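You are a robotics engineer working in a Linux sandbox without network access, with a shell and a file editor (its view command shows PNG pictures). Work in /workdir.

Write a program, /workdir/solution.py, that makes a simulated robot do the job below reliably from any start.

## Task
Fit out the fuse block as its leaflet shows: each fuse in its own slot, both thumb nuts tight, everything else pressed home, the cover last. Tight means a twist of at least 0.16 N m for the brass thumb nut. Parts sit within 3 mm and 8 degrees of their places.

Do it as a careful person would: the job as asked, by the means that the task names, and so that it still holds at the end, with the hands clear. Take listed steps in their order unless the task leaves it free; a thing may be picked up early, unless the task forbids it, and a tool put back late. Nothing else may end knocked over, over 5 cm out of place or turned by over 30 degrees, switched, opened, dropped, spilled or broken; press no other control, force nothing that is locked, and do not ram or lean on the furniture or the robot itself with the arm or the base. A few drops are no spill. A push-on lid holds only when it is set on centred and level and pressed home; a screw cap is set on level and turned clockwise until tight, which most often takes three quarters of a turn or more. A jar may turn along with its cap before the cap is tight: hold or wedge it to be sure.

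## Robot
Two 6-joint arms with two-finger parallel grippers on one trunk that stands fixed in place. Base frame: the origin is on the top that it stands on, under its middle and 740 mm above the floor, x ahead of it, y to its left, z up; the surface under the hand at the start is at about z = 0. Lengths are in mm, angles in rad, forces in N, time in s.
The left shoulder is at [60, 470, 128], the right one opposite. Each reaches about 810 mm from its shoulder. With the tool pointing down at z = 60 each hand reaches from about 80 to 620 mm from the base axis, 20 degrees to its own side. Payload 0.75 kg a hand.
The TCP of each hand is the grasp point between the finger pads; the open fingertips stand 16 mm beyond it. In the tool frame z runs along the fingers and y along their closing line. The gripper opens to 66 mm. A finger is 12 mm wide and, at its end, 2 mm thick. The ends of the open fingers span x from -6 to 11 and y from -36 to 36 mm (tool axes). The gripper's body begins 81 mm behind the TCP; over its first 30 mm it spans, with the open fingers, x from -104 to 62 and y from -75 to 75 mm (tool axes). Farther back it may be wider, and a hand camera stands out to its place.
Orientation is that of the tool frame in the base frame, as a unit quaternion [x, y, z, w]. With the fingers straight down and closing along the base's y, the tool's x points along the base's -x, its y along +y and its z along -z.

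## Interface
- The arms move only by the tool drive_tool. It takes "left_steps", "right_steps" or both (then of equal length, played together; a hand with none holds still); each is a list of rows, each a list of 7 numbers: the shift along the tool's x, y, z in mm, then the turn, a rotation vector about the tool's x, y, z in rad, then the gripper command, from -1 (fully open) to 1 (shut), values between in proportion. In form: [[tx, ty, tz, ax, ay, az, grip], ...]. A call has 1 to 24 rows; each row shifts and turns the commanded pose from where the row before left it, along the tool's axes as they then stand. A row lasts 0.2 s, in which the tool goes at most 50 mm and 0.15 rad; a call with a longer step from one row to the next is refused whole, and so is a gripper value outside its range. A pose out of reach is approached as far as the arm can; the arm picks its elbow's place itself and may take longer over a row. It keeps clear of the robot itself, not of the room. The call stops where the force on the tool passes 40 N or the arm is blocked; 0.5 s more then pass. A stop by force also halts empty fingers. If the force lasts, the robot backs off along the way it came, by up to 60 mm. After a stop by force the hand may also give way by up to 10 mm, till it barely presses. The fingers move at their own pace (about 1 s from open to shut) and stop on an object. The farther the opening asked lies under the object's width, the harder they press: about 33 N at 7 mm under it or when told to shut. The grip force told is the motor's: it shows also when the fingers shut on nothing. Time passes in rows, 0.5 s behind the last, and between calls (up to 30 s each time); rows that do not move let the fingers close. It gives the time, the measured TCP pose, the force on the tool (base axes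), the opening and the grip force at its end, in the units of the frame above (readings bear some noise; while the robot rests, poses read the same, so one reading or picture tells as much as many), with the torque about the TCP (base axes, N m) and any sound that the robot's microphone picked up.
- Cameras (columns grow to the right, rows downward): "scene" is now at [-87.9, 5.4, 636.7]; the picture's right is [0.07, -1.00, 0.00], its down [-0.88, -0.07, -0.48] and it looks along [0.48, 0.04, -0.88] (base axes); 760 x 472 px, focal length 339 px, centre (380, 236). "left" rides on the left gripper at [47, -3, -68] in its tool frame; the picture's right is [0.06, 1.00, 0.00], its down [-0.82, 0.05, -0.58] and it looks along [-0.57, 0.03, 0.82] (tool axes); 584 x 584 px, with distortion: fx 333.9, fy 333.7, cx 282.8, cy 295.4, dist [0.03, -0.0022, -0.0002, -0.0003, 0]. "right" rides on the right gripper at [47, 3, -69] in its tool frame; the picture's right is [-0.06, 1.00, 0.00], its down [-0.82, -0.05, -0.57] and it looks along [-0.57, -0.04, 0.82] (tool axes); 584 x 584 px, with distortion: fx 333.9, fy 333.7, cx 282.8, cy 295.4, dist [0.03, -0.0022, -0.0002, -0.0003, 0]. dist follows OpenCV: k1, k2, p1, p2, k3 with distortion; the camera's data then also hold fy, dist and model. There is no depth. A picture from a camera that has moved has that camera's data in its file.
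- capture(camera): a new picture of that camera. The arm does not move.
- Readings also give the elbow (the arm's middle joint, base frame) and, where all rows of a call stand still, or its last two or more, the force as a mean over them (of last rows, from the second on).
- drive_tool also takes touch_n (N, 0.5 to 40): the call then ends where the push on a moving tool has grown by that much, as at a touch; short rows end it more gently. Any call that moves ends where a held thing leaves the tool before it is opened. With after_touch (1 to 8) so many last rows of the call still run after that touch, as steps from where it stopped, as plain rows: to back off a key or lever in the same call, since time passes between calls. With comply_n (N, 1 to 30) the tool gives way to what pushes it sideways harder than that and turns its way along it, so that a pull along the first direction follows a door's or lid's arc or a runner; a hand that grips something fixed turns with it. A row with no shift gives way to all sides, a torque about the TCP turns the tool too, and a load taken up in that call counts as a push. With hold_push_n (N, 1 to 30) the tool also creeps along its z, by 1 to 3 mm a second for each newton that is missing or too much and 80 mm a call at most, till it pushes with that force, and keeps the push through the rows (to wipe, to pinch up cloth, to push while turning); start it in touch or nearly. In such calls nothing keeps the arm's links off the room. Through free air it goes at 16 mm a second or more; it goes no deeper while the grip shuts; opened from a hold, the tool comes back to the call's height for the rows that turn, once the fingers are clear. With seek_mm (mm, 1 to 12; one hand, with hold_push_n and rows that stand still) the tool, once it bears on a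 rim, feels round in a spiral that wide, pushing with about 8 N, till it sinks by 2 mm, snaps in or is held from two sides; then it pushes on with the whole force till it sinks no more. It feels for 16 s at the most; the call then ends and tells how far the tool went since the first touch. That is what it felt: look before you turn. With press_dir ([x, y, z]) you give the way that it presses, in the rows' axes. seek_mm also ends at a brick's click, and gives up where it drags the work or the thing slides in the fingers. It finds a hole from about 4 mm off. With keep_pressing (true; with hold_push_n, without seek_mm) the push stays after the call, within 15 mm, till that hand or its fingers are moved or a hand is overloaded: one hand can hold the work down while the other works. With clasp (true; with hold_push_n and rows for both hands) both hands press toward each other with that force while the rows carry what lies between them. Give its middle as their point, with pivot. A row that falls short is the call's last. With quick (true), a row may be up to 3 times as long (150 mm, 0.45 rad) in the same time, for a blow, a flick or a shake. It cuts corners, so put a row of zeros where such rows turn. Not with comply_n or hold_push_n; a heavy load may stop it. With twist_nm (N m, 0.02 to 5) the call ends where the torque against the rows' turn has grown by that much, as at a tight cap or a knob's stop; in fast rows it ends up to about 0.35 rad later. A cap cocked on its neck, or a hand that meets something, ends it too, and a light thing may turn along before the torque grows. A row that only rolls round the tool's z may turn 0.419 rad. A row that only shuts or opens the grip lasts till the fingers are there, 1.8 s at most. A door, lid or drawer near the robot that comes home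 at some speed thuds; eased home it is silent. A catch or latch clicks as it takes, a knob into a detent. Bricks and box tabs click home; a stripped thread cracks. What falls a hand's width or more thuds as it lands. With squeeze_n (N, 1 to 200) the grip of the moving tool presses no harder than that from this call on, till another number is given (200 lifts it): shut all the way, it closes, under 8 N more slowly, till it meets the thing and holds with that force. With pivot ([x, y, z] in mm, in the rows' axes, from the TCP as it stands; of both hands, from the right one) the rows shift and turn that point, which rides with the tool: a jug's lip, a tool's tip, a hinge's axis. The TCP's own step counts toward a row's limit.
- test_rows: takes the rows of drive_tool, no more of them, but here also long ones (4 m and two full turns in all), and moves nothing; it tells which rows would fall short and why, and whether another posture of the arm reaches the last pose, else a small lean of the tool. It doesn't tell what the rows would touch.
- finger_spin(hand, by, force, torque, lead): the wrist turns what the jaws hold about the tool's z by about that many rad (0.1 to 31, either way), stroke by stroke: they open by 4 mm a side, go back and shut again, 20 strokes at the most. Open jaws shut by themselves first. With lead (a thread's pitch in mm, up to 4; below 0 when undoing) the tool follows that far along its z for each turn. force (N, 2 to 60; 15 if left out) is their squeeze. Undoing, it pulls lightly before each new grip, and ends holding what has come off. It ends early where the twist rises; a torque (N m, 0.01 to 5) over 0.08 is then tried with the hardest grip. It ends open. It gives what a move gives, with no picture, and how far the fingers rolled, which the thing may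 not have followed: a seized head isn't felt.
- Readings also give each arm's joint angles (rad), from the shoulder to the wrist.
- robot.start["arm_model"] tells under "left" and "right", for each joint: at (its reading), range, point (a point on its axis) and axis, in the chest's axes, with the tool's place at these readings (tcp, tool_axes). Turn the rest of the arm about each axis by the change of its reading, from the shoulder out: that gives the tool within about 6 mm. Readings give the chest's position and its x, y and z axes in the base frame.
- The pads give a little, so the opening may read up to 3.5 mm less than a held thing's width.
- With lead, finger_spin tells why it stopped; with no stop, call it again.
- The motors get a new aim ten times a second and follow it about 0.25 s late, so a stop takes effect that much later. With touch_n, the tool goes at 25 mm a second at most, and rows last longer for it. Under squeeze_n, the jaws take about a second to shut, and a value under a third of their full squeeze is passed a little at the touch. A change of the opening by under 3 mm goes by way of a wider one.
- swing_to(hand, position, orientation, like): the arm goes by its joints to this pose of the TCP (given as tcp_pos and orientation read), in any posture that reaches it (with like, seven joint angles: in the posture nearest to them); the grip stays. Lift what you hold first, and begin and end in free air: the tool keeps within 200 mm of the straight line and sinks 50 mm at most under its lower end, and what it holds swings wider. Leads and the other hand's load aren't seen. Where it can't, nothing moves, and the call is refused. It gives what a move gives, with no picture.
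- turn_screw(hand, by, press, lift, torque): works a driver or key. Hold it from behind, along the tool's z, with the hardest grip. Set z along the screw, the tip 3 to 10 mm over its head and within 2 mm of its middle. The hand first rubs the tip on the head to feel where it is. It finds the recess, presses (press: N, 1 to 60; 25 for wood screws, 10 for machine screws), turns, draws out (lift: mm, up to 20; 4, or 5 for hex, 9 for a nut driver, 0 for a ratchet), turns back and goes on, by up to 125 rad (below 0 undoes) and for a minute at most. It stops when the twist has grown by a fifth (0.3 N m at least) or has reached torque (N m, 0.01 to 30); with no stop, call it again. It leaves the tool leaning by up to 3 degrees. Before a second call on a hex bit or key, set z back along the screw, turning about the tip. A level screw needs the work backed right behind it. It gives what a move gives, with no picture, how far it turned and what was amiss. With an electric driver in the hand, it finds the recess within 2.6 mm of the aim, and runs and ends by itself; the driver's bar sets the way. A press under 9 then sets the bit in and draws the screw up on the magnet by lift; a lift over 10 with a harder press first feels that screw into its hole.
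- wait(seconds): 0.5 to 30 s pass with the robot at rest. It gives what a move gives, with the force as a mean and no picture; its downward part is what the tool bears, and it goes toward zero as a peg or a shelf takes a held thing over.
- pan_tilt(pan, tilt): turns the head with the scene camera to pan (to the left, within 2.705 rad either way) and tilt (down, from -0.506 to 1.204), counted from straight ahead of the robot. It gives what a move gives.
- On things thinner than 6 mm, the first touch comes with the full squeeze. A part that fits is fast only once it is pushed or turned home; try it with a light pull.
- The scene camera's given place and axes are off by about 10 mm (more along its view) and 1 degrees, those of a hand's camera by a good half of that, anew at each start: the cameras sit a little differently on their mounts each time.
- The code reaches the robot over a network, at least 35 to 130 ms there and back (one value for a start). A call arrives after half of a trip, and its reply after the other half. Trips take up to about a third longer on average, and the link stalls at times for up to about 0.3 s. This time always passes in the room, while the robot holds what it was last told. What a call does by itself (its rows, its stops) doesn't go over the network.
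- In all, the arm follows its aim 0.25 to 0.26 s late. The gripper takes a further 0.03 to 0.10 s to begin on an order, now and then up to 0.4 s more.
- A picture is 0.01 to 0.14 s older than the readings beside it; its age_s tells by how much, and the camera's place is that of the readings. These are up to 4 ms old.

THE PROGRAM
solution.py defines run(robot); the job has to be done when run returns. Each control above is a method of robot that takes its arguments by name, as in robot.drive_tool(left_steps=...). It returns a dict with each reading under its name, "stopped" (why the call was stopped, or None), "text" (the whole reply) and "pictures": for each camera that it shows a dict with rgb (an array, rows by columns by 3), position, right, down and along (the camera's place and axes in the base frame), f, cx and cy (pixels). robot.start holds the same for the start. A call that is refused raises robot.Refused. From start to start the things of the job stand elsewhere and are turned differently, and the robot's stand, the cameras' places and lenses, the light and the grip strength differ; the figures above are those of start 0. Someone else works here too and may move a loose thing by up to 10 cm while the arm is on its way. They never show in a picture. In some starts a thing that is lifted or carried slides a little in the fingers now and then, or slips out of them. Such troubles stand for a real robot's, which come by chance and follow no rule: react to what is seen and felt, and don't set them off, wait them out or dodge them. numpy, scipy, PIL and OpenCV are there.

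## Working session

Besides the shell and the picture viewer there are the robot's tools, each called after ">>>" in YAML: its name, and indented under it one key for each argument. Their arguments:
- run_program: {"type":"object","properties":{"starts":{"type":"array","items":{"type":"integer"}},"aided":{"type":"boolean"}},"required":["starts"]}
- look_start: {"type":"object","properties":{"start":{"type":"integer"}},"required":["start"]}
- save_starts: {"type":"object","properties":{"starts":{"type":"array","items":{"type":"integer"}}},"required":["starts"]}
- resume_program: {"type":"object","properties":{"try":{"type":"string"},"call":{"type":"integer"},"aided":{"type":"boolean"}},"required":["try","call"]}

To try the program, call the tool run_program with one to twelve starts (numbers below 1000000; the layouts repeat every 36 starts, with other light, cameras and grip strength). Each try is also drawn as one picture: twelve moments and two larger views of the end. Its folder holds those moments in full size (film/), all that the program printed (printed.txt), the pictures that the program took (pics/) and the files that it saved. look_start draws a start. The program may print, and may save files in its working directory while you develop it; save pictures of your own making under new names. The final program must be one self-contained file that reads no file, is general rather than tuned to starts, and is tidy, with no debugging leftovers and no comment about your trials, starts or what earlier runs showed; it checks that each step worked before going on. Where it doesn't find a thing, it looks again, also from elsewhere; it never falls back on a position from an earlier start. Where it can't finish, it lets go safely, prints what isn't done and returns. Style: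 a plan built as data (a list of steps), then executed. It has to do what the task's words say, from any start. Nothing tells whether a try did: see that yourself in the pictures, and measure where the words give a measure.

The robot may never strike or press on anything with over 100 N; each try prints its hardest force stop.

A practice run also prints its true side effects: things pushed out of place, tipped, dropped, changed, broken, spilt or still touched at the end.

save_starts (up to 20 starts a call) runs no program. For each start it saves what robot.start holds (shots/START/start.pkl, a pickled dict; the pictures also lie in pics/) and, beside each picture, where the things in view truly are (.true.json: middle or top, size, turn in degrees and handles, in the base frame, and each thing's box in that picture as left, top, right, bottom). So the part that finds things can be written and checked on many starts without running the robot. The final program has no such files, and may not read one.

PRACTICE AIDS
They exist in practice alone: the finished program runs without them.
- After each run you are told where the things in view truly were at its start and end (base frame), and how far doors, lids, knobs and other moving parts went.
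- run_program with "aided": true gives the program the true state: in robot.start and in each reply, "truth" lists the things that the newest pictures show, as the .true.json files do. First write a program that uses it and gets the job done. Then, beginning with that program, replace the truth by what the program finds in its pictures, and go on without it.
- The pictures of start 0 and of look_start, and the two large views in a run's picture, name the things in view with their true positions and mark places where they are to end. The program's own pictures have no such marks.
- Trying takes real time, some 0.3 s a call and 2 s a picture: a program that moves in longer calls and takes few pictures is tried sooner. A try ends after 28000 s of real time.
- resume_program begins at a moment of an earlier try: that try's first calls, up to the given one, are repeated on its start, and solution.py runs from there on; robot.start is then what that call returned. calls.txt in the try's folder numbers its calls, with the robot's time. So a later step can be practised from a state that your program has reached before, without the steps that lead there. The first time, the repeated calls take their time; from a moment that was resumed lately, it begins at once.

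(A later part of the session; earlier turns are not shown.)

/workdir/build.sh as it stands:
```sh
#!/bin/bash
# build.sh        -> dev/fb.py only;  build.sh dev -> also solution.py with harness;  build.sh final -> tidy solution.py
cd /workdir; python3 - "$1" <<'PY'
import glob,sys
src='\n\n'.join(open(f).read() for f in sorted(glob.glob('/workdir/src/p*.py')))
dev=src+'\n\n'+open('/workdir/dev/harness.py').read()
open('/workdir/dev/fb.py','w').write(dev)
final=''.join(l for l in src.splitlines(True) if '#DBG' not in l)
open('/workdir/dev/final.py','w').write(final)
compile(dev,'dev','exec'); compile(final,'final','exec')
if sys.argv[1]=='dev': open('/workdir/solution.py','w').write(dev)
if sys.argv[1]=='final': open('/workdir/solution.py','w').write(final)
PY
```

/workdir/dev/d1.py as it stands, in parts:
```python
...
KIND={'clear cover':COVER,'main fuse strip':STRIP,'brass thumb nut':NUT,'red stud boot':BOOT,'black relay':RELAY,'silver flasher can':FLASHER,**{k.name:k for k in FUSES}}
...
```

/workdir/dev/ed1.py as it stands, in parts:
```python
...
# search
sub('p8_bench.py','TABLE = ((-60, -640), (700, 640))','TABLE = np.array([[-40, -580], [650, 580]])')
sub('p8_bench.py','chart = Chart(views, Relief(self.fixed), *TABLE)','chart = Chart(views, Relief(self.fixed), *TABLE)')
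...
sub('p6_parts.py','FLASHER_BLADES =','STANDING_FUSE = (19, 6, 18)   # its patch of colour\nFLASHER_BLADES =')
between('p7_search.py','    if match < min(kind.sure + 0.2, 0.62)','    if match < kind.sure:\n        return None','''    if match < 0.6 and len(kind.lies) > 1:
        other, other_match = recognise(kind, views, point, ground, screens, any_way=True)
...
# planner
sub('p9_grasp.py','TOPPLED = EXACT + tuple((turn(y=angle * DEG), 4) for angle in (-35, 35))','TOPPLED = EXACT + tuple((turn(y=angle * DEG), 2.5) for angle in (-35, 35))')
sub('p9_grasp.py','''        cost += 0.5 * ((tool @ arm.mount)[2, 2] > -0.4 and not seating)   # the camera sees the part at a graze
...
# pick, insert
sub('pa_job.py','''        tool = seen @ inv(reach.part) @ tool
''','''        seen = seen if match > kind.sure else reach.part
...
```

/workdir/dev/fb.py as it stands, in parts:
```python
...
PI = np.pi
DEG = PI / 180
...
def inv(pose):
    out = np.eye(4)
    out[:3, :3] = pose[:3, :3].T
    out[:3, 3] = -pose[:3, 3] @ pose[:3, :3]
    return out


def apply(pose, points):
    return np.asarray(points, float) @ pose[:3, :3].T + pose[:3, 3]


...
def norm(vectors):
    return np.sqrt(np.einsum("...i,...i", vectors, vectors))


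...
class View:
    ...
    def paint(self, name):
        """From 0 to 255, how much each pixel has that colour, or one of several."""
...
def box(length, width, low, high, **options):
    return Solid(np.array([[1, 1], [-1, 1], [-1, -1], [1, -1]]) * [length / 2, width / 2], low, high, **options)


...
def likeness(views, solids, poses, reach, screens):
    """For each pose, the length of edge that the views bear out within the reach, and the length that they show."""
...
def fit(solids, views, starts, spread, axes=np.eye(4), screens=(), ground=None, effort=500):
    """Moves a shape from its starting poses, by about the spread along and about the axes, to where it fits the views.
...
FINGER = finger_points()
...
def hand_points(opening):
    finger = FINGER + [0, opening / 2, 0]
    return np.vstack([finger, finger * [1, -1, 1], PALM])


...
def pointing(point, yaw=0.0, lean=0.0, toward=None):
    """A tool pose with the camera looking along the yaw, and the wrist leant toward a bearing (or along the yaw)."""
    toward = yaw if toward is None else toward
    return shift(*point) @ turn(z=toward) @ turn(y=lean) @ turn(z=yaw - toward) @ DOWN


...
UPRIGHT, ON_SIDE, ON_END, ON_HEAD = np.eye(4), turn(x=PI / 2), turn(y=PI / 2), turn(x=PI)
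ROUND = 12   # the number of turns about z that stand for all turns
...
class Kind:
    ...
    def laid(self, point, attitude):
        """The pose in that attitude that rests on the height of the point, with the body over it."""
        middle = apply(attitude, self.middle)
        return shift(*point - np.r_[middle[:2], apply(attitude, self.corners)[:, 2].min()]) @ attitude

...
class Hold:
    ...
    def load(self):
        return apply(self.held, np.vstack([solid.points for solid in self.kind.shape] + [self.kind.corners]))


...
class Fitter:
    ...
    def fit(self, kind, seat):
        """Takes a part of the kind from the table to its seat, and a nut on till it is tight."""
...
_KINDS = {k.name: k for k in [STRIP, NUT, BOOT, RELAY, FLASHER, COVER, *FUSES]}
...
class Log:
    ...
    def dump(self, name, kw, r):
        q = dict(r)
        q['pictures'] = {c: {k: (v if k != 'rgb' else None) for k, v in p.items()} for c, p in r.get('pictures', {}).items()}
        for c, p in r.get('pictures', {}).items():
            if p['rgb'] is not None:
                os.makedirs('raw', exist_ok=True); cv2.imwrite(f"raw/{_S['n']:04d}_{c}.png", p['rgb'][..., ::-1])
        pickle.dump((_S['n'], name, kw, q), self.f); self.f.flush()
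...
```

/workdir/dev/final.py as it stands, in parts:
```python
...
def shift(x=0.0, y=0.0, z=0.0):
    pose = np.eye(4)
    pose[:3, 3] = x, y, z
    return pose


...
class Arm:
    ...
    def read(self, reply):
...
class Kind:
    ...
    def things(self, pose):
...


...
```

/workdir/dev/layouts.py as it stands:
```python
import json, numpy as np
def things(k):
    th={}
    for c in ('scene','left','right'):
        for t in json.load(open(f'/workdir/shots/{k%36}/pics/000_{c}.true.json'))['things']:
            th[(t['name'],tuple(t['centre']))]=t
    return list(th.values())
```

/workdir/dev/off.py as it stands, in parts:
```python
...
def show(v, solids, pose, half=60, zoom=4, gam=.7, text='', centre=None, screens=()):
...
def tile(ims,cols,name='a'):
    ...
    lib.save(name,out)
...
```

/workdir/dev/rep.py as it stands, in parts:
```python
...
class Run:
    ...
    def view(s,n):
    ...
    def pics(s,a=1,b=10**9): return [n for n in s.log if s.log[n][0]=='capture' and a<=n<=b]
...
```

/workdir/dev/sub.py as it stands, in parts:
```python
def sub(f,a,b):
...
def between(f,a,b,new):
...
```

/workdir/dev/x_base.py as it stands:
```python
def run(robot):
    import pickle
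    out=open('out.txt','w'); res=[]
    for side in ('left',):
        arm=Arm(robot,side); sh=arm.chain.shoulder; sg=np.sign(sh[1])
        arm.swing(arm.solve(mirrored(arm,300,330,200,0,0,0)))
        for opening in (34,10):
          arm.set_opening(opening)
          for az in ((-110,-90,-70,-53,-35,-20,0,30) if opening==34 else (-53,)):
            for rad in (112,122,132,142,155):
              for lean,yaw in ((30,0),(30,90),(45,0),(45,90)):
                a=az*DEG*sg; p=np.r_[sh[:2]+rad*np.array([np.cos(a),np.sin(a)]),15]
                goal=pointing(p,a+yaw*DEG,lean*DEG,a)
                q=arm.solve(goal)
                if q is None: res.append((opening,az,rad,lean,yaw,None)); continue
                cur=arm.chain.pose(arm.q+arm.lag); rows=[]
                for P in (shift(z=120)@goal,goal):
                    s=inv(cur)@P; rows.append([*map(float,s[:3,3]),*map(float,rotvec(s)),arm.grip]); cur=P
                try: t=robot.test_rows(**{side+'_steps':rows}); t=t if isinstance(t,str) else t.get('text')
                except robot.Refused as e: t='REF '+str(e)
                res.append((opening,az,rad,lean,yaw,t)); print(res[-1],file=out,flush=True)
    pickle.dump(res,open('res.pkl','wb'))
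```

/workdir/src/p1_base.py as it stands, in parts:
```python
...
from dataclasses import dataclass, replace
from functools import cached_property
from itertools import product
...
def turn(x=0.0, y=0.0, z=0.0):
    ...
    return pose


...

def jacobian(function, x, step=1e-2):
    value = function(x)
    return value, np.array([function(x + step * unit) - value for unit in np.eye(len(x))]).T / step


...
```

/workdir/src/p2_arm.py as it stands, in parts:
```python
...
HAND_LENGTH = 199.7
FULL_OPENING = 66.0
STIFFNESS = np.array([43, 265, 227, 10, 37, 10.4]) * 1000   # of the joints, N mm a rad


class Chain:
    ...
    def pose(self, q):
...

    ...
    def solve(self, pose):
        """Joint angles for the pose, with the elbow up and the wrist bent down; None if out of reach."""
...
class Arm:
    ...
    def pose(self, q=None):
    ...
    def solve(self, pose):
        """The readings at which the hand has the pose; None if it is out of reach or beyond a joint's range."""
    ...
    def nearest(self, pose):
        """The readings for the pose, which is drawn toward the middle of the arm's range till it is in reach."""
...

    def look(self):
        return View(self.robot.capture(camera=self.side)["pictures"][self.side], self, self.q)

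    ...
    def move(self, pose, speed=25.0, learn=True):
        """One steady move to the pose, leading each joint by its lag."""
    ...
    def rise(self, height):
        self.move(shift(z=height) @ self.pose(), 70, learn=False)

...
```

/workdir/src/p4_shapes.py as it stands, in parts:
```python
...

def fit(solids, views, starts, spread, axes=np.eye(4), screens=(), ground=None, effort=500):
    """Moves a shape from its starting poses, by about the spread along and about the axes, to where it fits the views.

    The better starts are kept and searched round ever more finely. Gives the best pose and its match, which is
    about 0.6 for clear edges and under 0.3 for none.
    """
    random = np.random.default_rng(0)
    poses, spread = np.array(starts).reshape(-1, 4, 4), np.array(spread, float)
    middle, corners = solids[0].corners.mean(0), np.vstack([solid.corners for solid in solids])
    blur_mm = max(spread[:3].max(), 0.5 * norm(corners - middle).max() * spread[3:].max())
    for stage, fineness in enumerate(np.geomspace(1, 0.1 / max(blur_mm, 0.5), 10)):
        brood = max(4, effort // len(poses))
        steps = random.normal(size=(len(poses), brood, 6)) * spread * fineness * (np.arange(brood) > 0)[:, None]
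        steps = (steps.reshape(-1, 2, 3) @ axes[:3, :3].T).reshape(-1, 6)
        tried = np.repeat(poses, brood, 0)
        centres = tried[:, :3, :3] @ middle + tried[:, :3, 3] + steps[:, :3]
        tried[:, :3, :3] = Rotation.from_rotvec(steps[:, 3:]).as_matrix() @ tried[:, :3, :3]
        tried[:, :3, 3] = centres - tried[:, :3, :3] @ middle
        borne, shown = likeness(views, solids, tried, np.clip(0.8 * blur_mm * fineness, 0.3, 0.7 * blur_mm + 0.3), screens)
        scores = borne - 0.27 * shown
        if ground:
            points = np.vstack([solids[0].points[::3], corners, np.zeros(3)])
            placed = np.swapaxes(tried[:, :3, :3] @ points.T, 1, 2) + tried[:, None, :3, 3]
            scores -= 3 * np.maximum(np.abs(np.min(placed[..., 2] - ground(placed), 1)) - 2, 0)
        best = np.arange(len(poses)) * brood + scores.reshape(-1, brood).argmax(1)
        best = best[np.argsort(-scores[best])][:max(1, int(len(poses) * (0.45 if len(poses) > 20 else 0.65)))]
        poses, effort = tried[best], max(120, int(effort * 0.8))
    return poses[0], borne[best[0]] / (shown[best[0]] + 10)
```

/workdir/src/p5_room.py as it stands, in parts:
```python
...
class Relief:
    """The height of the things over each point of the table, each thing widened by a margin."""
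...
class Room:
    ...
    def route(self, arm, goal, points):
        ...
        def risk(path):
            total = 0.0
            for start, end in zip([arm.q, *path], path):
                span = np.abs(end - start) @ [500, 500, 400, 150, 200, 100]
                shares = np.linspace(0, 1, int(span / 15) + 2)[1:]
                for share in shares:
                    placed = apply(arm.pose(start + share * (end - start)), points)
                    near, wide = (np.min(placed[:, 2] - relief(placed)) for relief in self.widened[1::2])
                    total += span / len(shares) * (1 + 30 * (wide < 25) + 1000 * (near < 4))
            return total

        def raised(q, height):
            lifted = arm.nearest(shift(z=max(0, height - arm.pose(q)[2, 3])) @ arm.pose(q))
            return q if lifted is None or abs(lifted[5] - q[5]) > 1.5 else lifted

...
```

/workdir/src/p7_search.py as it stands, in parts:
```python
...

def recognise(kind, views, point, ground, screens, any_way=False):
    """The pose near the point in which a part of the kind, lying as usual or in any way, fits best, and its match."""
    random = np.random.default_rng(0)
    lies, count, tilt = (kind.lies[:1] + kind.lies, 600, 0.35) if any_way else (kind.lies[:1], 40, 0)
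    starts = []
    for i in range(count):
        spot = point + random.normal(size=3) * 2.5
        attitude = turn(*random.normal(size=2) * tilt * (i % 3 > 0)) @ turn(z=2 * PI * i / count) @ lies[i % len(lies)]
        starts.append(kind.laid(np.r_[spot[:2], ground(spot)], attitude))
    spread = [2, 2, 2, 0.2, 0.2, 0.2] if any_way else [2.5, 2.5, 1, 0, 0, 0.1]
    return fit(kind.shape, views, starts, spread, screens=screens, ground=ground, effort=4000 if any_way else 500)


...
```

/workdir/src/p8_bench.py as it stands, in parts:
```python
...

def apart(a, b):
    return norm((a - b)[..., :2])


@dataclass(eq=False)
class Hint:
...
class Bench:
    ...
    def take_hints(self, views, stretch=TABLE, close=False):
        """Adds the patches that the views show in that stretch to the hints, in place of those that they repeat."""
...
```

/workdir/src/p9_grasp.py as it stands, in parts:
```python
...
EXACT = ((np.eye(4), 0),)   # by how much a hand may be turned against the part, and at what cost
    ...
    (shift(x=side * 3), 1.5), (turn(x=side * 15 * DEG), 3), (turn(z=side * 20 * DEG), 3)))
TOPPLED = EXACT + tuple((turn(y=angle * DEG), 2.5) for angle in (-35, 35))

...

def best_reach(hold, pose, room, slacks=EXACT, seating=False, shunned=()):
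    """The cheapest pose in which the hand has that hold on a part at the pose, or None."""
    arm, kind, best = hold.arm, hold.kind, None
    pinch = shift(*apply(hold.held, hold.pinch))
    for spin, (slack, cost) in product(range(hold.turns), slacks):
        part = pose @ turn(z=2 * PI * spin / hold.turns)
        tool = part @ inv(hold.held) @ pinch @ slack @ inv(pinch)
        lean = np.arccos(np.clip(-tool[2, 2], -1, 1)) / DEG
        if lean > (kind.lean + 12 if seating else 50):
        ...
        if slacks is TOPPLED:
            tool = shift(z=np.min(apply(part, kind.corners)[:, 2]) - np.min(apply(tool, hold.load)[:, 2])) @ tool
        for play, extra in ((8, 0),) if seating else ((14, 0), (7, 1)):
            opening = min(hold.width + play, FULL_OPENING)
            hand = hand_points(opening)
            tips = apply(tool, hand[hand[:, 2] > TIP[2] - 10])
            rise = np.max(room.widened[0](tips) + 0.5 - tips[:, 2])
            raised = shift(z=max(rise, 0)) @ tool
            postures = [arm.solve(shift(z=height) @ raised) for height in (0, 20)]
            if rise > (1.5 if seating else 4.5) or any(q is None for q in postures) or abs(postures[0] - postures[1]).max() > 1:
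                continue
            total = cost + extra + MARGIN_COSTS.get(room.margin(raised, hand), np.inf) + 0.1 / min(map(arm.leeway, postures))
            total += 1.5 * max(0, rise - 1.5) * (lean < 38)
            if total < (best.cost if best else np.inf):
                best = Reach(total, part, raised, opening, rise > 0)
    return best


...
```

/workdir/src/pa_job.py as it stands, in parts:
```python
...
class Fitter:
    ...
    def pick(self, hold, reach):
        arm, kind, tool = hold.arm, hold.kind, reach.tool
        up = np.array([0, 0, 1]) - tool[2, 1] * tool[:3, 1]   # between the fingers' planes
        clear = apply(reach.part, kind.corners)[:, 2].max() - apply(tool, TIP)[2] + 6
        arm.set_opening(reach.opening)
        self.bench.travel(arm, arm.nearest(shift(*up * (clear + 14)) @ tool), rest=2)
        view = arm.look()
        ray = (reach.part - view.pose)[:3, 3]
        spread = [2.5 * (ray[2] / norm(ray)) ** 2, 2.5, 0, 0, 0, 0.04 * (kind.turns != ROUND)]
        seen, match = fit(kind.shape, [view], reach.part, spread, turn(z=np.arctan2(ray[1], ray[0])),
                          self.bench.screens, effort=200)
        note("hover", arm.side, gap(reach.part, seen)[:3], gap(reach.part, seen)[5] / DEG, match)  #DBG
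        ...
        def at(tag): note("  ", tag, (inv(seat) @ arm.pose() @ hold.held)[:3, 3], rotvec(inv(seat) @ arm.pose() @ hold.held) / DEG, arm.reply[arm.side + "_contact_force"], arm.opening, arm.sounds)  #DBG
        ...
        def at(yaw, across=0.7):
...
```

```bash
cd /workdir; ./build.sh dev; sed -n '1,3p;30p' runs/029_start66/out.txt | cut -c1-420; python3 - <<'E'
import pickle,re
res=pickle.load(open('/workdir/runs/029_start66/res.pkl','rb'))
T={}
for op,az,rad,lean,yaw,t in res:
    if t is None: c='  . '
    else:
        m=re.findall(r'short by ([\d.]+) mm',t); c=f'{float(m[-1]):4.0f}' if m else '  ok'
        if m and 'body' not in t: c=c[1:]+'?'
    T.setdefault((op,az),{}).setdefault((lean,yaw),[]).append(c)
print('rad 112,122,132,142,155 for (lean,yaw) = (30,0),(30,90),(45,0),(45,90)')
for k,v in T.items(): print(str(k).ljust(11),' | '.join(''.join(x) for x in v.values()))
E
```

```text
(34, -110, 112, 30, 0, "left hand would fall short: row 2 (row 2: the arm would meet the robot's body; short by 90.0 mm and 0.0 rad; no clear posture reaches the last pose from here; it does with the tool turned by [0.489, -0.175, 0.0] rad about the base axes)")
(34, -110, 112, 30, 90, "left hand would fall short: row 2 (row 2: the arm would meet the robot's body; short by 82.0 mm and 0.0 rad; no clear posture reaches the last pose from here)")
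(34, -110, 112, 45, 0, "left hand would fall short: row 2 (row 2: the arm would meet the robot's body; short by 89.0 mm and 0.0 rad; no clear posture reaches the last pose from here; it does with the tool turned by [0.227, 0.052, 0.14] rad about the base axes)")
(34, -90, 132, 30, 90, "left hand would fall short: row 2 (row 2: the arm would meet the robot's body; short by 82.0 mm and 0.0 rad; no clear posture reaches the last pose from here; it does with the tool turned by [0.0, 0.227, 0.14] rad about the base axes)")
rad 112,122,132,142,155 for (lean,yaw) = (30,0),(30,90),(45,0),(45,90)
(34, -110)    90  86  ok  ok  ok |   82  82  82  ok  ok |   89  85  ok  ok  ok |  102  76  77  ok  ok
(34, -90)     91  86  ok  ok  ok |   82  82  82  ok  ok |   89  86  ok  ok  ok |   99  76  76  ok  ok
(34, -70)     87  81  ok  ok  ok |   82  82  75  ok  ok |   88  80  ok  ok  ok |   76  76  ok  ok  ok
(34, -53)     88  85  51  ok  ok |   77  77  77  ok  ok |   85  85  76  ok  ok |   95  72  72  ok  ok
(34, -35)     87  86  78  ok  ok |   77  77  77  73  ok |   85  85  77  ok  ok |   96  70  70  69  ok
(34, -20)     87  87  81  ok  ok |   79  76  76  73  ok |   85  85  76  ok  ok |   96  70  71  66  ok
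(34, 0)       90  86  ok  ok  ok |   78  78  75  ok  ok |   88  84  ok  ok  ok |   70  70  68  ok  ok
(34, 30)      90  87  72  ok  ok |   75  75  75  73  ok |   87  87  81  ok  ok |   95  71  71  67  ok
(10, -53)     88  84  41  ok  ok |   90  84  ok  ok  ok |   85  85  76  ok  ok |   87  84  ok  ok  ok
```

```bash
cd /workdir/dev; python3 - <<'E'
from e3 import *
for k in range(36):
    for t in things(k):
        c=np.array(t['centre'],float); d=np.hypot(c[0]-60,abs(c[1])-470); m=np.hypot(c[0],c[1])
        if t['name'] in KIND and (d<150 or m<100): print(k,t['name'],c,'yaw',t['yaw'],'base %.0f az %.0f mast %.0f'%(d,np.degrees(np.arctan2(abs(c[1])-470,c[0]-60)),m))
E
python3 - <<'E'
s=open('/workdir/dev/x_base.py').read()
s=s.replace("(34,10)","(30,)").replace("((-110,-90,-70,-53,-35,-20,0,30) if opening==34 else (-53,))","(-90,-56,-35,-20)").replace("(112,122,132,142,155)","(105,112,119,126,133,140)")
s=s.replace("((30,0),(30,90),(45,0),(45,90))","((30,0),(45,0),(55,0),(65,0),(45,45),(45,90))").replace("(shift(z=120)@goal,goal)","(shift(60*np.cos(a),60*np.sin(a),100)@goal,shift(50*np.cos(a),50*np.sin(a),0)@goal,goal)")
open('/workdir/dev/x_base.py','w').write(s)
E
cd ..; cat dev/final.py dev/x_base.py > solution.py
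```

```text
0 red fuse [162. 361.   3.] yaw -107.0 base 149 az -47 mast 396
0 brass thumb nut [ 63. -55.   7.] yaw 157.0 base 415 az -90 mast 84
5 red stud boot [  92. -351.    7.] yaw -124.0 base 123 az -75 mast 363
7 red fuse [177. 427.   3.] yaw -119.0 base 125 az -20 mast 462
8 red fuse [ 81. 338.   3.] yaw 55.0 base 134 az -81 mast 348
8 brass thumb nut [ 175. -402.    7.] yaw 66.0 base 134 az -31 mast 438
8 brass thumb nut [ 153. -353.    7.] yaw 146.0 base 149 az -52 mast 385
11 brass thumb nut [  60. -323.    7.] yaw 60.0 base 147 az -90 mast 329
13 main fuse strip [ 124. -345.    7.] yaw -55.0 base 140 az -63 mast 367
15 red fuse [176. 415.   3.] yaw 108.0 base 128 az -25 mast 451
16 brass thumb nut [  58. -333.    7.] yaw 27.0 base 137 az -91 mast 338
16 red stud boot [ 113. -335.    7.] yaw -118.0 base 145 az -69 mast 354
18 orange fuse [180. 516.   3.] yaw 28.0 base 129 az 21 mast 546
25 blue fuse [86. 49.  3.] yaw -160.0 base 422 az -86 mast 99
26 black relay [ 88. -13.  18.] yaw -119.0 base 458 az -86 mast 89
26 silver flasher can [195. 419.  22.] yaw -60.0 base 144 az -21 mast 462
30 red fuse [126. 370.   3.] yaw 64.0 base 120 az -57 mast 391
33 white fuse [196. 437.   3.] yaw -138.0 base 140 az -14 mast 479
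34 red stud boot [ 94. -21.   7.] yaw -72.0 base 450 az -86 mast 96
35 yellow fuse [154. 359.   3.] yaw 25.0 base 145 az -50 mast 391
```

>>> run_program:
  starts: [66]

```text
start 66: the program ran to its end; ended at 12 s after 146 calls; force stops 0; side effects: none; picture: runs/030_start66/film.png
truly, at the start (base frame, mm): main fuse strip middle [121.0, -324.0, 7.0], turned 149.0 degrees; orange fuse middle [501.0, 299.0, 3.0], turned -117.0 degrees; red fuse middle [126.0, 370.0, 3.0], turned 64.0 degrees; blue fuse middle [479.0, 72.0, 3.0], turned -74.0 degrees; white fuse middle [234.0, -23.0, 18.0], turned 178.0 degrees; green fuse middle [190.0, 1.0, 3.0], turned 50.0 degrees; black relay middle [86.0, 291.0, 18.0], turned 103.0 degrees; black relay middle [427.0, 20.0, 18.0], turned 17.0 degrees; silver flasher can middle [468.0, 170.0, 22.0], turned -117.0 degrees; brass thumb nut middle [228.0, -282.0, 7.0], turned 6.0 degrees; red stud boot middle [309.0, -439.0, 7.0], turned -45.0 degrees; brass thumb nut middle [234.0, -217.0, 7.0], turned 9.0 degrees; red stud boot middle [302.0, -190.0, 7.0], turned -151.0 degrees; clear cover middle [456.0, -354.0, 48.0], turned 76.0 degrees; fuse rest middle [320.0, 255.0, 7.0], turned -90.0 degrees; leaflet middle [630.0, 35.0, 133.0], turned -89.0 degrees
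truly, at the end (base frame, mm): main fuse strip middle [121.0, -324.0, 7.0], turned 149.0 degrees; orange fuse middle [501.0, 299.0, 3.0], turned -117.0 degrees; red fuse middle [126.0, 370.0, 3.0], turned 64.0 degrees; blue fuse middle [479.0, 72.0, 3.0], turned -74.0 degrees; white fuse middle [234.0, -23.0, 18.0], turned 178.0 degrees; green fuse middle [190.0, 1.0, 3.0], turned 50.0 degrees; black relay middle [86.0, 291.0, 18.0], turned 103.0 degrees; black relay middle [427.0, 20.0, 18.0], turned 17.0 degrees; silver flasher can middle [468.0, 170.0, 22.0], turned -117.0 degrees; brass thumb nut middle [228.0, -282.0, 7.0], turned 6.0 degrees; red stud boot middle [309.0, -439.0, 7.0], turned -45.0 degrees; brass thumb nut middle [234.0, -217.0, 7.0], turned 9.0 degrees; red stud boot middle [302.0, -190.0, 7.0], turned -151.0 degrees; clear cover middle [456.0, -354.0, 48.0], turned 76.0 degrees; fuse rest middle [320.0, 255.0, 7.0], turned -90.0 degrees; leaflet middle [630.0, 35.0, 133.0], turned -89.0 degrees
```

```bash
cd /workdir; ./build.sh dev; python3 - <<'E'
import pickle,re
res=pickle.load(open('/workdir/runs/030_start66/res.pkl','rb'))
T={}
for op,az,rad,lean,yaw,t in res:
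    if t is None: c='  . '
    else:
        m=re.findall(r'short by ([\d.]+) mm',t); c=f'{float(m[-1]):4.0f}' if m else '  ok'
        if m and 'body' not in t: c=c[1:]+'?'
    T.setdefault((lean,yaw),{}).setdefault(az,[]).append(c)
print('rad 105..140 for az -90,-56,-35,-20')
for k,v in T.items(): print(str(k).ljust(11),' | '.join(''.join(x) for x in v.values()))
E
```

```text
rad 105..140 for az -90,-56,-35,-20
(30, 0)       11   3  ok  ok  ok  ok |   15   9  ok  ok  ok  ok |   18  10   3  ok  ok  ok |   17   9  ok  ok  ok  ok
(45, 0)       10  ok  ok  ok  ok  ok |   13   6  ok  ok  ok  ok |   14   6  ok  ok  ok  ok |   13   6  ok  ok  ok  ok
(55, 0)        8  ok  ok  ok  ok  ok |   11   4  ok  ok  ok  ok |   10  ok  ok  ok  ok  ok |   10   4  ok  ok  ok  ok
(65, 0)       ok  ok  ok  ok  ok  ok |    8  ok  ok  ok  ok  ok |    8  ok  ok  ok  ok  ok |    9  ok  ok  ok  ok  ok
(45, 45)      18  12   5  ok  ok  ok |   27  21  13   6  ok  ok |   31  23  17   9  ok  ok |   27  20  13   6  ok  ok
(45, 90)      23  16   9  ok  ok  ok |   27  20  13   6  ok  ok |   30  24  16  10  ok  ok |   29  23  17   9  ok  ok
```

```bash
cd /workdir/dev; cat > g7.py <<'E'
from fb import *
import pickle,re
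from scipy.optimize import least_squares
C=[];F=[]
for run,radial in (('029',0),('030',1)):
    for op,az,rad,lean,yaw,t in pickle.load(open(f'/workdir/runs/{run}_start66/res.pkl','rb')):
        if t is None: continue
        a=az*DEG; o=np.array([np.cos(a),np.sin(a),0]); goal=pointing(rad*o+[0,0,15],a+yaw*DEG,lean*DEG,a); P=hand_points(op)[:2*len(FINGER)]
        m=re.findall(r'short by ([\d.]+) mm',t)
        if m: C.append((apply(shift(*float(m[-1])*(o if radial else np.array([0,0,1])))@goal,P),radial,az))
        else: F.append(np.vstack([apply(shift(z=h)@goal,P) for h in ([0] if radial else range(0,120,10))]))
def d(x,p): 
    c=np.array([x[0],x[1],0])+np.c_[0*p[:,:2],np.clip(p[:,2],x[2],x[2]+abs(x[4]))]; return norm(p-c).min()-x[3]
s=least_squares(lambda x:[d(x,p) for p,_,_ in C],[0,0,40,115,10],loss='soft_l1'); print(s.x)
r=np.array([d(s.x,p) for p,_,_ in C]); 
for radial in (0,1): print(radial,np.percentile(r[[c[1]==radial for c in C]],[0,10,50,90,100]))
print('free',np.percentile([d(s.x,p) for p in F],[0,5,10,50]))
for radial in (0,1):
  for az in (-90,-35): print(radial,az,[tuple(np.round([norm(q[:2]),q[2]]).astype(int).tolist()) for p,rr,a in C if rr==radial and a==az for q in [p[np.argmin(norm(p-[0,0,50]))]]])
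E
python3 g7.py
```

```text
[  5.23  -0.39  46.74 108.52   0.  ]
0 [-18.01  -8.9    0.69   8.92  10.3 ]
1 [-12.81  -8.58  -0.15   2.56   3.52]
free [-16.73  -7.12  -3.79   9.84]
0 -90 [(98, 95), (87, 92), (96, 98), (87, 115), (108, 90), (97, 92), (105, 95), (97, 92), (107, 92), (107, 92)]
0 -35 [(98, 91), (87, 87), (96, 94), (87, 112), (108, 90), (97, 87), (105, 94), (97, 86), (118, 82), (107, 87), (115, 86), (107, 86), (117, 83), (117, 85)]
1 -90 [(107, 25), (98, 9), (95, 12), (99, 16), (104, 15), (106, 25), (100, 16), (104, 15), (100, 16), (104, 15)]
1 -35 [(112, 21), (102, 9), (97, 12), (95, 15), (111, 16), (111, 15), (111, 21), (101, 9), (111, 16), (112, 15), (111, 21), (111, 16), (111, 15), (111, 16), (112, 15)]
```

```bash
cd /workdir/dev; cat > ed2.py <<'E'
from sub import *
sub('p1_base.py','''def jacobian(function''','''def apart(a, b):
    return norm((a - b)[..., :2])


def jacobian(function''')
sub('p8_bench.py','''def apart(a, b):
    return norm((a - b)[..., :2])


''','')
sub('p2_arm.py','''    def look(self):''','''    def from_foot(self, pose, opening):
        """How far the nearer finger stands from the axis of the arm's foot."""
        return apart(apply(pose, [[0, -opening / 2, 0], [0, opening / 2, 0]]), self.chain.shoulder).min()

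    def upward(self, pose):
        """The way up from the pose, for a mm of height. Near the arm's foot it leads outward too."""
        outward = (pose[:3, 3] - self.chain.shoulder) * [1, 1, 0]
        return outward / norm(outward) * np.clip((FOOT_BULGE + 30 - norm(outward)) / 20, 0, 0.7) + [0, 0, 1]

    def lifted(self, pose, height):
        near = np.clip(100 - pose[2, 3], 0, min(height, 60))
        return shift(*self.upward(pose) * near + [0, 0, height - near]) @ pose

    def look(self):''')
sub('p2_arm.py','FULL_OPENING = 66.0\n','FULL_OPENING = 66.0\nFOOT, FOOT_BULGE = 122, 138   # how near to its axis an arm lets its fingers come, on the table and higher up\n')
sub('p2_arm.py','self.move(shift(z=height) @ self.pose(), 70, learn=False)','self.move(self.lifted(self.pose(), height), 70, learn=False)')
sub('p5_room.py','lifted = arm.nearest(shift(z=max(0, height - arm.pose(q)[2, 3])) @ arm.pose(q))','lifted = arm.nearest(arm.lifted(arm.pose(q), max(0, height - arm.pose(q)[2, 3])))')
sub('p5_room.py','''                    total += span / len(shares) * (1 + 30 * (wide < 25) + 1000 * (near < 4))''','''                    barred = pose[2, 3] < 120 and arm.from_foot(pose, arm.opening) < FOOT_BULGE
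                    total += span / len(shares) * (1 + 30 * (wide < 25) + 300 * barred + 1000 * (near < 4))''')
sub('p5_room.py','''                    placed = apply(arm.pose(start + share * (end - start)), points)
''','''                    pose = arm.pose(start + share * (end - start))
                    placed = apply(pose, points)
''')
sub('p9_grasp.py','''            postures = [arm.solve(shift(z=height) @ raised) for height in (0, 20)]
            if rise > (1.5 if seating else 4.5) or any(q is None for q in postures) or abs(postures[0] - postures[1]).max() > 1:
                continue
''','''            above = shift(*20 * way_in(arm, raised)) @ raised
            postures = [arm.solve(raised), arm.solve(above)]
            if (rise > (1.5 if seating else 4.5) or any(q is None for q in postures) or abs(postures[0] - postures[1]).max() > 1
                    or arm.from_foot(raised, opening) < FOOT or arm.from_foot(above, opening) < FOOT_BULGE - 3):
                continue
''')
sub('p9_grasp.py','def best_reach(','''def way_in(arm, tool):
    """The direction from which the open fingers come to the pose, between their own planes."""
    up = arm.upward(tool)
    return up - (up @ tool[:3, 1]) * tool[:3, 1]


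def best_reach(''')
sub('pa_job.py',"        up = np.array([0, 0, 1]) - tool[2, 1] * tool[:3, 1]   # between the fingers' planes\n","        up = way_in(arm, tool)\n")
sub('p9_grasp.py','TOPPLED = EXACT + tuple((turn(y=angle * DEG), 2.5) for angle in (-35, 35))','TOPPLED = EXACT + tuple((turn(y=side * angle * DEG), cost) for side in (-1, 1) for angle, cost in ((35, 2.5), (60, 6)))')
# stability prior
sub('p4_shapes.py','screens=(), ground=None, effort=500)','screens=(), doubt=None, effort=500)')
between('p4_shapes.py','        scores = borne - 0.27 * shown\n','        best = np.arange','''        scores = borne - 0.27 * shown - (doubt(tried) if doubt else 0)
''')
sub('p7_search.py','screens=screens, ground=ground, effort','screens=screens, doubt=partial(unrest, kind, ground), effort')
sub('p1_base.py','import cached_property','import cached_property, partial')
sub('p7_search.py','def recognise(kind','''def unrest(kind, ground, poses):
    """How far each pose is from one in which the part would rest: afloat or sunk, overhanging, or aslant on level ground."""
    points = np.vstack([kind.middle, kind.shape[0].points[::3], kind.corners])
    placed = np.swapaxes(poses[:, :3, :3] @ points.T, 1, 2) + poses[:, None, :3, 3]
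    heights, below = placed[..., 2], ground(placed)
    afloat = np.abs(np.min(heights - below, 1))
    overhang = heights.min(1) - below[:, 0]
    ups = np.abs(poses[:, 2, :3])
    slant = np.arccos(np.clip(np.maximum(ups[:, 2], norm(ups[:, :2]) if kind.turns == ROUND else ups[:, :2].max(1)), 0, 1))
    return 3 * np.maximum(afloat - 2, 0) + 3 * np.maximum(overhang - 2, 0) + 40 * slant * (np.ptp(below, axis=1) == 0)


def recognise(kind''')
E
python3 ed2.py; cd ..; ./build.sh; cd dev; cat > g8.py <<'E'
"""collect cases (views, point, ground, truth) for identify"""
from rep import *
import re
cases=[]
for d in sorted(glob.glob('/workdir/runs/02[78]_*')):
    L=open(d+'/out.txt').read().splitlines(); r=Run(d); cnt=0
    num=lambda s:np.array([float(x) for x in re.findall(r'-?\d+\.?\d*(?:e-?\d+)?',s)])
    for i,l in enumerate(L):
        if ' level ' in l and i+1<len(L):
            n=int(l.split()[0]); name=l.split('level ')[1].split(' [')[0]; k=fb._KINDS[name]
            if 'look at' not in L[i-1]: continue
            free=' free ' in L[i+1]
            p=num(L[i-1].split('[')[1])[:3]; ts=[t for t in r.log[n][2].get('truth',[]) if apart(np.array(t['centre']),p)<22]
            true=[t for t in ts if t['name']==name]
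            if ts and not true: continue
            if not free and name!='white fuse': continue
            if d.endswith('start13') and not true and (abs(p[1])>580 or cnt>8): continue
            if (d.endswith('start49') and cnt>24) or (d.endswith('start63') and cnt>3): continue
            cnt+=1; cases.append((d,r.pics(0,n)[-2:],name,p,true[0] if true else None))
pickle.dump(cases,open('cases.pkl','wb')); print(len(cases),sum(c[4] is not None for c in cases))
E
python3 g8.py; cat > g9.py <<'E'
from rep import *
exec(open(sys.argv[2]).read()) if len(sys.argv)>2 else None
cases=pickle.load(open('cases.pkl','rb')); R={}; false=[]
for d,ns,name,p,t in cases[int(sys.argv[1])::2]:
    if d not in R: R={d:Run(d)}
    r=R[d]; vs=[r.view(n) for n in ns]; b=r.at(ns[-1]); k=fb._KINDS[name]; g=Relief(b.fixed)
    b.loose=[k]; b.hints=[]; b.strays={k}; b.take_hints(vs,p[:2]+[[-60],[60]],close=True)
    near=[h for h in b.hints if apart(h.point,p)<40]
    if not near:
        if t: print('no hint',d[-7:],name)
        continue
    p=max(near,key=lambda h:h.score).point
    a,m1=recognise(k,vs,p,g,b.screens); f,m2=recognise(k,vs,p,g,b.screens,any_way=True)
    if t is None: false.append((round(m1,2),round(m2,2))); continue
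    if m1>0.6: continue
    c=lambda P:(apply(P,[0,0,10])-t['centre']).round().astype(int)
    print(d[-7:],name[:5],'true',t['centre'][2],t['tilt'],'level %.2f'%m1,c(a),'free %.2f'%m2,c(f),'tilt %.0f'%np.degrees(np.arccos(f[2,2])),flush=True)
print('false',[(float(a),float(b)) for a,b in sorted(false,key=lambda x:-x[1])])
E
(python3 g9.py 0 > o0.txt & python3 g9.py 1 > o1.txt; wait); cat o0.txt o1.txt | sort
```

```text
74 44
_start0 blue  true 10.0 90 level 0.23 [-8 -5 -1] free 0.45 [-5  1  1] tilt 105
_start0 blue  true 10.0 90 level 0.23 [-9 -6  1] free 0.42 [-5  0  1] tilt 102
_start0 blue  true 8.0 90 level 0.39 [-8 -2 -3] free 0.63 [-7  0  0] tilt 89
_start7 yello true 10.0 180 level 0.30 [ 0 -1 -6] free 0.61 [ 0 -1  1] tilt 177
false [(0.31, 0.41), (0.3, 0.41), (0.3, 0.39), (0.31, 0.37), (0.29, 0.37), (0.33, 0.35), (0.28, 0.34), (0.27, 0.33), (0.29, 0.32), (0.27, 0.31), (0.29, 0.31), (0.22, 0.27), (0.19, 0.23), (0.15, 0.2)]
false [(0.33, 0.52), (0.23, 0.5), (0.37, 0.47), (0.32, 0.46), (0.29, 0.45), (0.31, 0.43), (0.33, 0.36), (0.27, 0.34), (0.28, 0.34), (0.25, 0.31), (0.22, 0.28), (0.21, 0.28), (0.27, 0.27), (0.26, 0.27), (0.18, 0.24)]
start13 white true 18.0 0 level 0.24 [-2 -3 -5] free 0.47 [ 1 -3  2] tilt 175
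start13 white true 18.0 0 level 0.24 [-3 -4 -5] free 0.43 [ 0 -3  2] tilt 159
start16 white true 7.0 89 level 0.52 [-4  0 -3] free 0.60 [-5  0  0] tilt 100
start17 blue  true 6.0 113 level 0.50 [-6  3 -2] free 0.66 [-5  4  1] tilt 118
start21 green true 7.0 71 level 0.49 [-1  1 -1] free 0.68 [-2  1  1] tilt 76
start21 red f true 8.0 63 level 0.41 [0 0 1] free 0.66 [-1 -1  0] tilt 63
start24 red f true 7.0 115 level 0.49 [ 1  1 -1] free 0.68 [1 1 0] tilt 119
start36 blue  true 8.0 90 level 0.47 [-7  0 -3] free 0.64 [-6  0  1] tilt 94
start36 green true 3.0 90 level 0.59 [-8  2  0] free 0.62 [-8  2 -1] tilt 93
start36 white true 3.0 90 level 0.57 [-6  1  1] free 0.61 [-7  1  1] tilt 93
start49 white true 18.0 0 level 0.22 [-5 -5 -4] free 0.38 [-1 -2  5] tilt 142
start49 white true 18.0 0 level 0.22 [-6  2 -5] free 0.43 [ 0 -3  3] tilt 176
start49 white true 18.0 0 level 0.22 [-6  5 -5] free 0.44 [ 0 -3  3] tilt 174
start49 white true 18.0 0 level 0.26 [-3 -3 -5] free 0.42 [ 0 -3  3] tilt 157
start49 white true 18.0 0 level 0.33 [-5  0 -5] free 0.57 [-1 -2 -1] tilt 3
start50 blue  true 3.0 90 level 0.55 [8 2 2] free 0.60 [9 2 3] tilt 96
start50 yello true 10.0 180 level 0.30 [17 -3 -6] free 0.52 [10 -2 -1] tilt 178
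start54 blue  true 3.0 90 level 0.53 [-1  0 -1] free 0.53 [-1  0 -1] tilt 90
start54 green true 3.0 90 level 0.58 [-1  0  1] free 0.65 [-1  0  2] tilt 98
start54 white true 3.0 90 level 0.53 [-2  0  0] free 0.62 [-2  0  0] tilt 80
start54 white true 3.0 90 level 0.56 [-2  0  1] free 0.61 [-2  0  2] tilt 95
start54 yello true 3.0 90 level 0.58 [-2 -2  1] free 0.64 [-3 -2  1] tilt 82
start60 blue  true 3.0 90 level 0.54 [1 2 0] free 0.67 [ 0  2 -1] tilt 81
start60 green true 3.0 90 level 0.59 [-1  2  0] free 0.66 [-1  1  1] tilt 83
start60 white true 3.0 90 level 0.52 [0 2 0] free 0.56 [0 2 1] tilt 90
start62 blue  true 3.0 90 level 0.56 [ 0 -5  1] free 0.59 [ 0 -5  1] tilt 95
start62 white true 3.0 90 level 0.56 [ 1 -3  1] free 0.56 [ 1 -3  1] tilt 91
start63 green true 18.0 0 level 0.33 [10 -5 -3] free 0.52 [ 6 -8  0] tilt 5
start63 green true 18.0 0 level 0.35 [ 9 -5 -3] free 0.54 [ 8 -6  1] tilt 16
start63 white true 3.0 90 level 0.48 [ 6 -8  2] free 0.57 [ 5 -8  0] tilt 76
start66 white true 18.0 15 level 0.28 [-4  2 -4] free 0.54 [-1  1  0] tilt 16
start67 white true 11.0 90 level 0.51 [-3  1  1] free 0.56 [-2  2  3] tilt 109
start70 blue  true 3.0 90 level 0.56 [-7  0  0] free 0.65 [-8  0  0] tilt 98
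start70 blue  true 3.0 90 level 0.58 [-7  1  0] free 0.66 [-6  1 -1] tilt 82
start70 white true 3.0 90 level 0.55 [-6  1  1] free 0.55 [-6  1  1] tilt 89
start70 yello true 9.0 90 level 0.46 [-4 -7 -4] free 0.63 [-6  0  1] tilt 89
```

```bash
cd /workdir/dev; cat > h1.py <<'E'
from rep import *
cases=pickle.load(open('cases.pkl','rb')); R={}; ims=[]
for d,ns,name,p,t in cases:
    if not t or t['centre'][2]<17 or name!='white fuse' or d.endswith('66'): continue
    if d not in R: R={d:Run(d)}
    r=R[d]; vs=[r.view(n) for n in ns]; b=r.at(ns[-1]); k=fb._KINDS[name]; g=Relief(b.fixed); o=[]
    for lie,z in ((UPRIGHT,8),(ON_HEAD,14)):
        st=[k.laid(np.r_[t['centre'][0]+dx,t['centre'][1]-2,z],turn(z=t['yaw']*DEG+PI/2)@lie) for dx in (-2,0,2)]
        P,m=fit(k.shape,vs,st,[1.5,1.5,1,.05,.05,.08],screens=b.screens,doubt=partial(unrest,k,g))
        bo,sh=likeness(vs,k.shape,P[None],.3,b.screens); b1,s1=likeness(vs,k.shape[:1],P[None],.3,b.screens)
        o+=['|',apply(inv(b.block),apply(P,k.middle)).round(1),'m %.2f score %.1f body %.1f unrest %.1f'%(m,(bo-.27*sh)[0],(b1-.27*s1)[0],unrest(k,g,P[None])[0])]
        if lie is UPRIGHT: ims+=[show(v,k.shape,P,half=50,zoom=2,screens=b.screens) for v in vs]
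    print(d[-7:],*o)
tile(ims,7)
E
python3 h1.py
```

```text
start13 | [-61.8 -28.4 -19.3] m 0.49 score 31.9 body 31.9 unrest 0.0 | [-61.5 -28.6 -20.2] m 0.48 score 38.9 body 34.8 unrest 9.9
start13 | [-61.8 -28.4 -19.6] m 0.44 score 26.8 body 26.8 unrest 0.0 | [-61.6 -28.5 -19.7] m 0.46 score 36.7 body 30.8 unrest 10.7
start13 | [19.1 54.5 -8.9] m 0.00 score 0.0 body 0.0 unrest 62.7 | [ 17.9  56.9 -12.6] m 0.38 score 6.5 body 0.0 unrest 51.2
start49 | [-61.6 -28.1 -17.5] m 0.42 score 23.5 body 23.5 unrest 0.0 | [-61.4 -28.3 -19.5] m 0.46 score 36.4 body 32.3 unrest 12.1
start49 | [-61.5 -28.1 -17.6] m 0.43 score 25.0 body 25.0 unrest 0.0 | [-61.4 -28.5 -19.4] m 0.48 score 39.8 body 35.3 unrest 11.5
start49 | [-61.4 -28.6 -19.7] m 0.40 score 20.6 body 20.6 unrest 0.0 | [-61.2 -28.5 -20.3] m 0.44 score 33.0 body 28.1 unrest 8.8
start49 | [-61.9 -28.2 -18.9] m 0.55 score 38.5 body 38.5 unrest 0.0 | [-61.  -28.3 -22.8] m 0.48 score 37.1 body 32.1 unrest 2.8
start49 | [-61.4 -28.8 -18. ] m 0.39 score 19.8 body 19.8 unrest 0.0 | [-61.2 -28.6 -19.9] m 0.44 score 33.7 body 30.0 unrest 10.0
```

View /workdir/view/a.png

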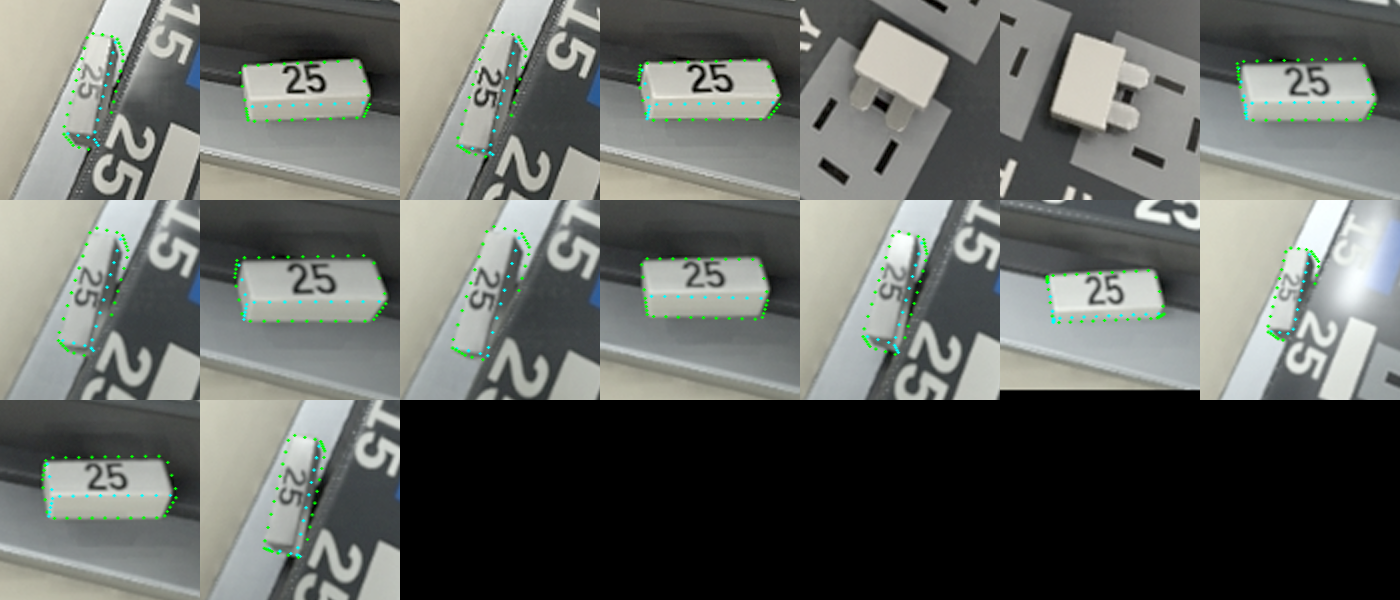

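```bash
cd /workdir/dev; cat > h2.py <<'E'
from rep import *
cases=pickle.load(open('cases.pkl','rb')); R={}; D=[]
for d,ns,name,p,t in cases:
    if not t or (t['centre'][2]>4 and not (t['tilt'] in (0,180) or '66' in d)): continue
    if d not in R: R={d:Run(d)}
    r=R[d]; vs=[r.view(n) for n in ns]; b=r.at(ns[-1]); k=fb._KINDS[name]; g=Relief(b.fixed)
    for v in vs: v.pose; v.paint(k.paint); v.tones; v.fingers; v.arm=type('A',(),dict(mount=v.placed_with))
    if t['centre'][2]>17 and abs(apply(inv(b.block),t['centre'])[0])<50: continue
    if t['centre'][2]<4: P,m=recognise(k,vs,p,g,b.screens)
    else: P,m=recognise(k,vs,p,g,b.screens,any_way=True)
    if t['tilt']==0 and P[2,2]<0: P=P@shift(z=14)@turn(x=PI)@shift(z=-14)
    if m>0.38: D.append((vs,k,P,b.screens,t['centre'][2]<4))
print(len(D))
def ev(L,T,z0,z1,bl=5.2,b0=0):
    out=[]
    for vs,k,P,scr,flat in D:
        sh=[box(L,T,z0,z1,paint=k.paint)]+[box(bl,.8,b0,z0,at=shift(x)) for x in (-4.63,4.63)]
        Q,m=fit(sh,vs,P,[.8,.8,1,0,0,.03],screens=scr,effort=120); out.append((m,apply(Q,[0,0,14])[2]-(3 if flat else 0),flat))
    o=np.array(out); f=o[:,2]>0
    print((L,T,z0,z1,bl,b0),'flat m %.3f dz %.2f'%(o[f,0].mean(),o[f,1].mean()),'odd m %.3f'%o[~f,0].mean(),o[~f,1].round(1),flush=True)
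for a in [(19,6,8,20),(18.4,5.4,8.3,19.7),(18.4,4.8,8.3,19.7),(18.0,5.4,8.3,19.7),(18.4,5.4,7.8,19.7),(18.4,5.4,8.8,19.7),(18.4,5.4,8.3,19.7,4.6,.6),(18.8,5.4,8.3,19.7)]: ev(*a)
E
python3 h2.py
```

```text
29
(19, 6, 8, 20, 5.2, 0) flat m 0.574 dz 0.70 odd m 0.486 [16.9  7.1 17.4 20.9 51.7  5.4 22.7 20.1 21.4]
(18.4, 5.4, 8.3, 19.7, 5.2, 0) flat m 0.618 dz 1.71 odd m 0.475 [18.8  8.3 19.3 21.4 48.   8.2 23.8 21.2 21.3]
(18.4, 4.8, 8.3, 19.7, 5.2, 0) flat m 0.623 dz 1.83 odd m 0.456 [19.4  9.6 20.  22.2 50.1  8.2 25.1 20.7 21.5]
(18.0, 5.4, 8.3, 19.7, 5.2, 0) flat m 0.631 dz 1.78 odd m 0.465 [18.6  8.5 19.3 21.3 47.8  8.5 24.1 21.2 21.9]
(18.4, 5.4, 7.8, 19.7, 5.2, 0) flat m 0.636 dz 1.50 odd m 0.476 [18.8  7.8 19.3 22.1 51.7  7.8 23.9 21.4 21.7]
(18.4, 5.4, 8.8, 19.7, 5.2, 0) flat m 0.580 dz 1.67 odd m 0.472 [18.6  8.9 19.8 21.5 49.6  7.9 23.9 20.9 21.4]
(18.4, 5.4, 8.3, 19.7, 4.6, 0.6) flat m 0.635 dz 1.57 odd m 0.477 [18.7  8.4 19.5 21.5 48.3  8.6 23.9 21.3 21.7]
(18.8, 5.4, 8.3, 19.7, 5.2, 0) flat m 0.588 dz 1.44 odd m 0.476 [18.7  8.2 19.  21.3 48.5  7.5 23.8 20.6 21.2]
```

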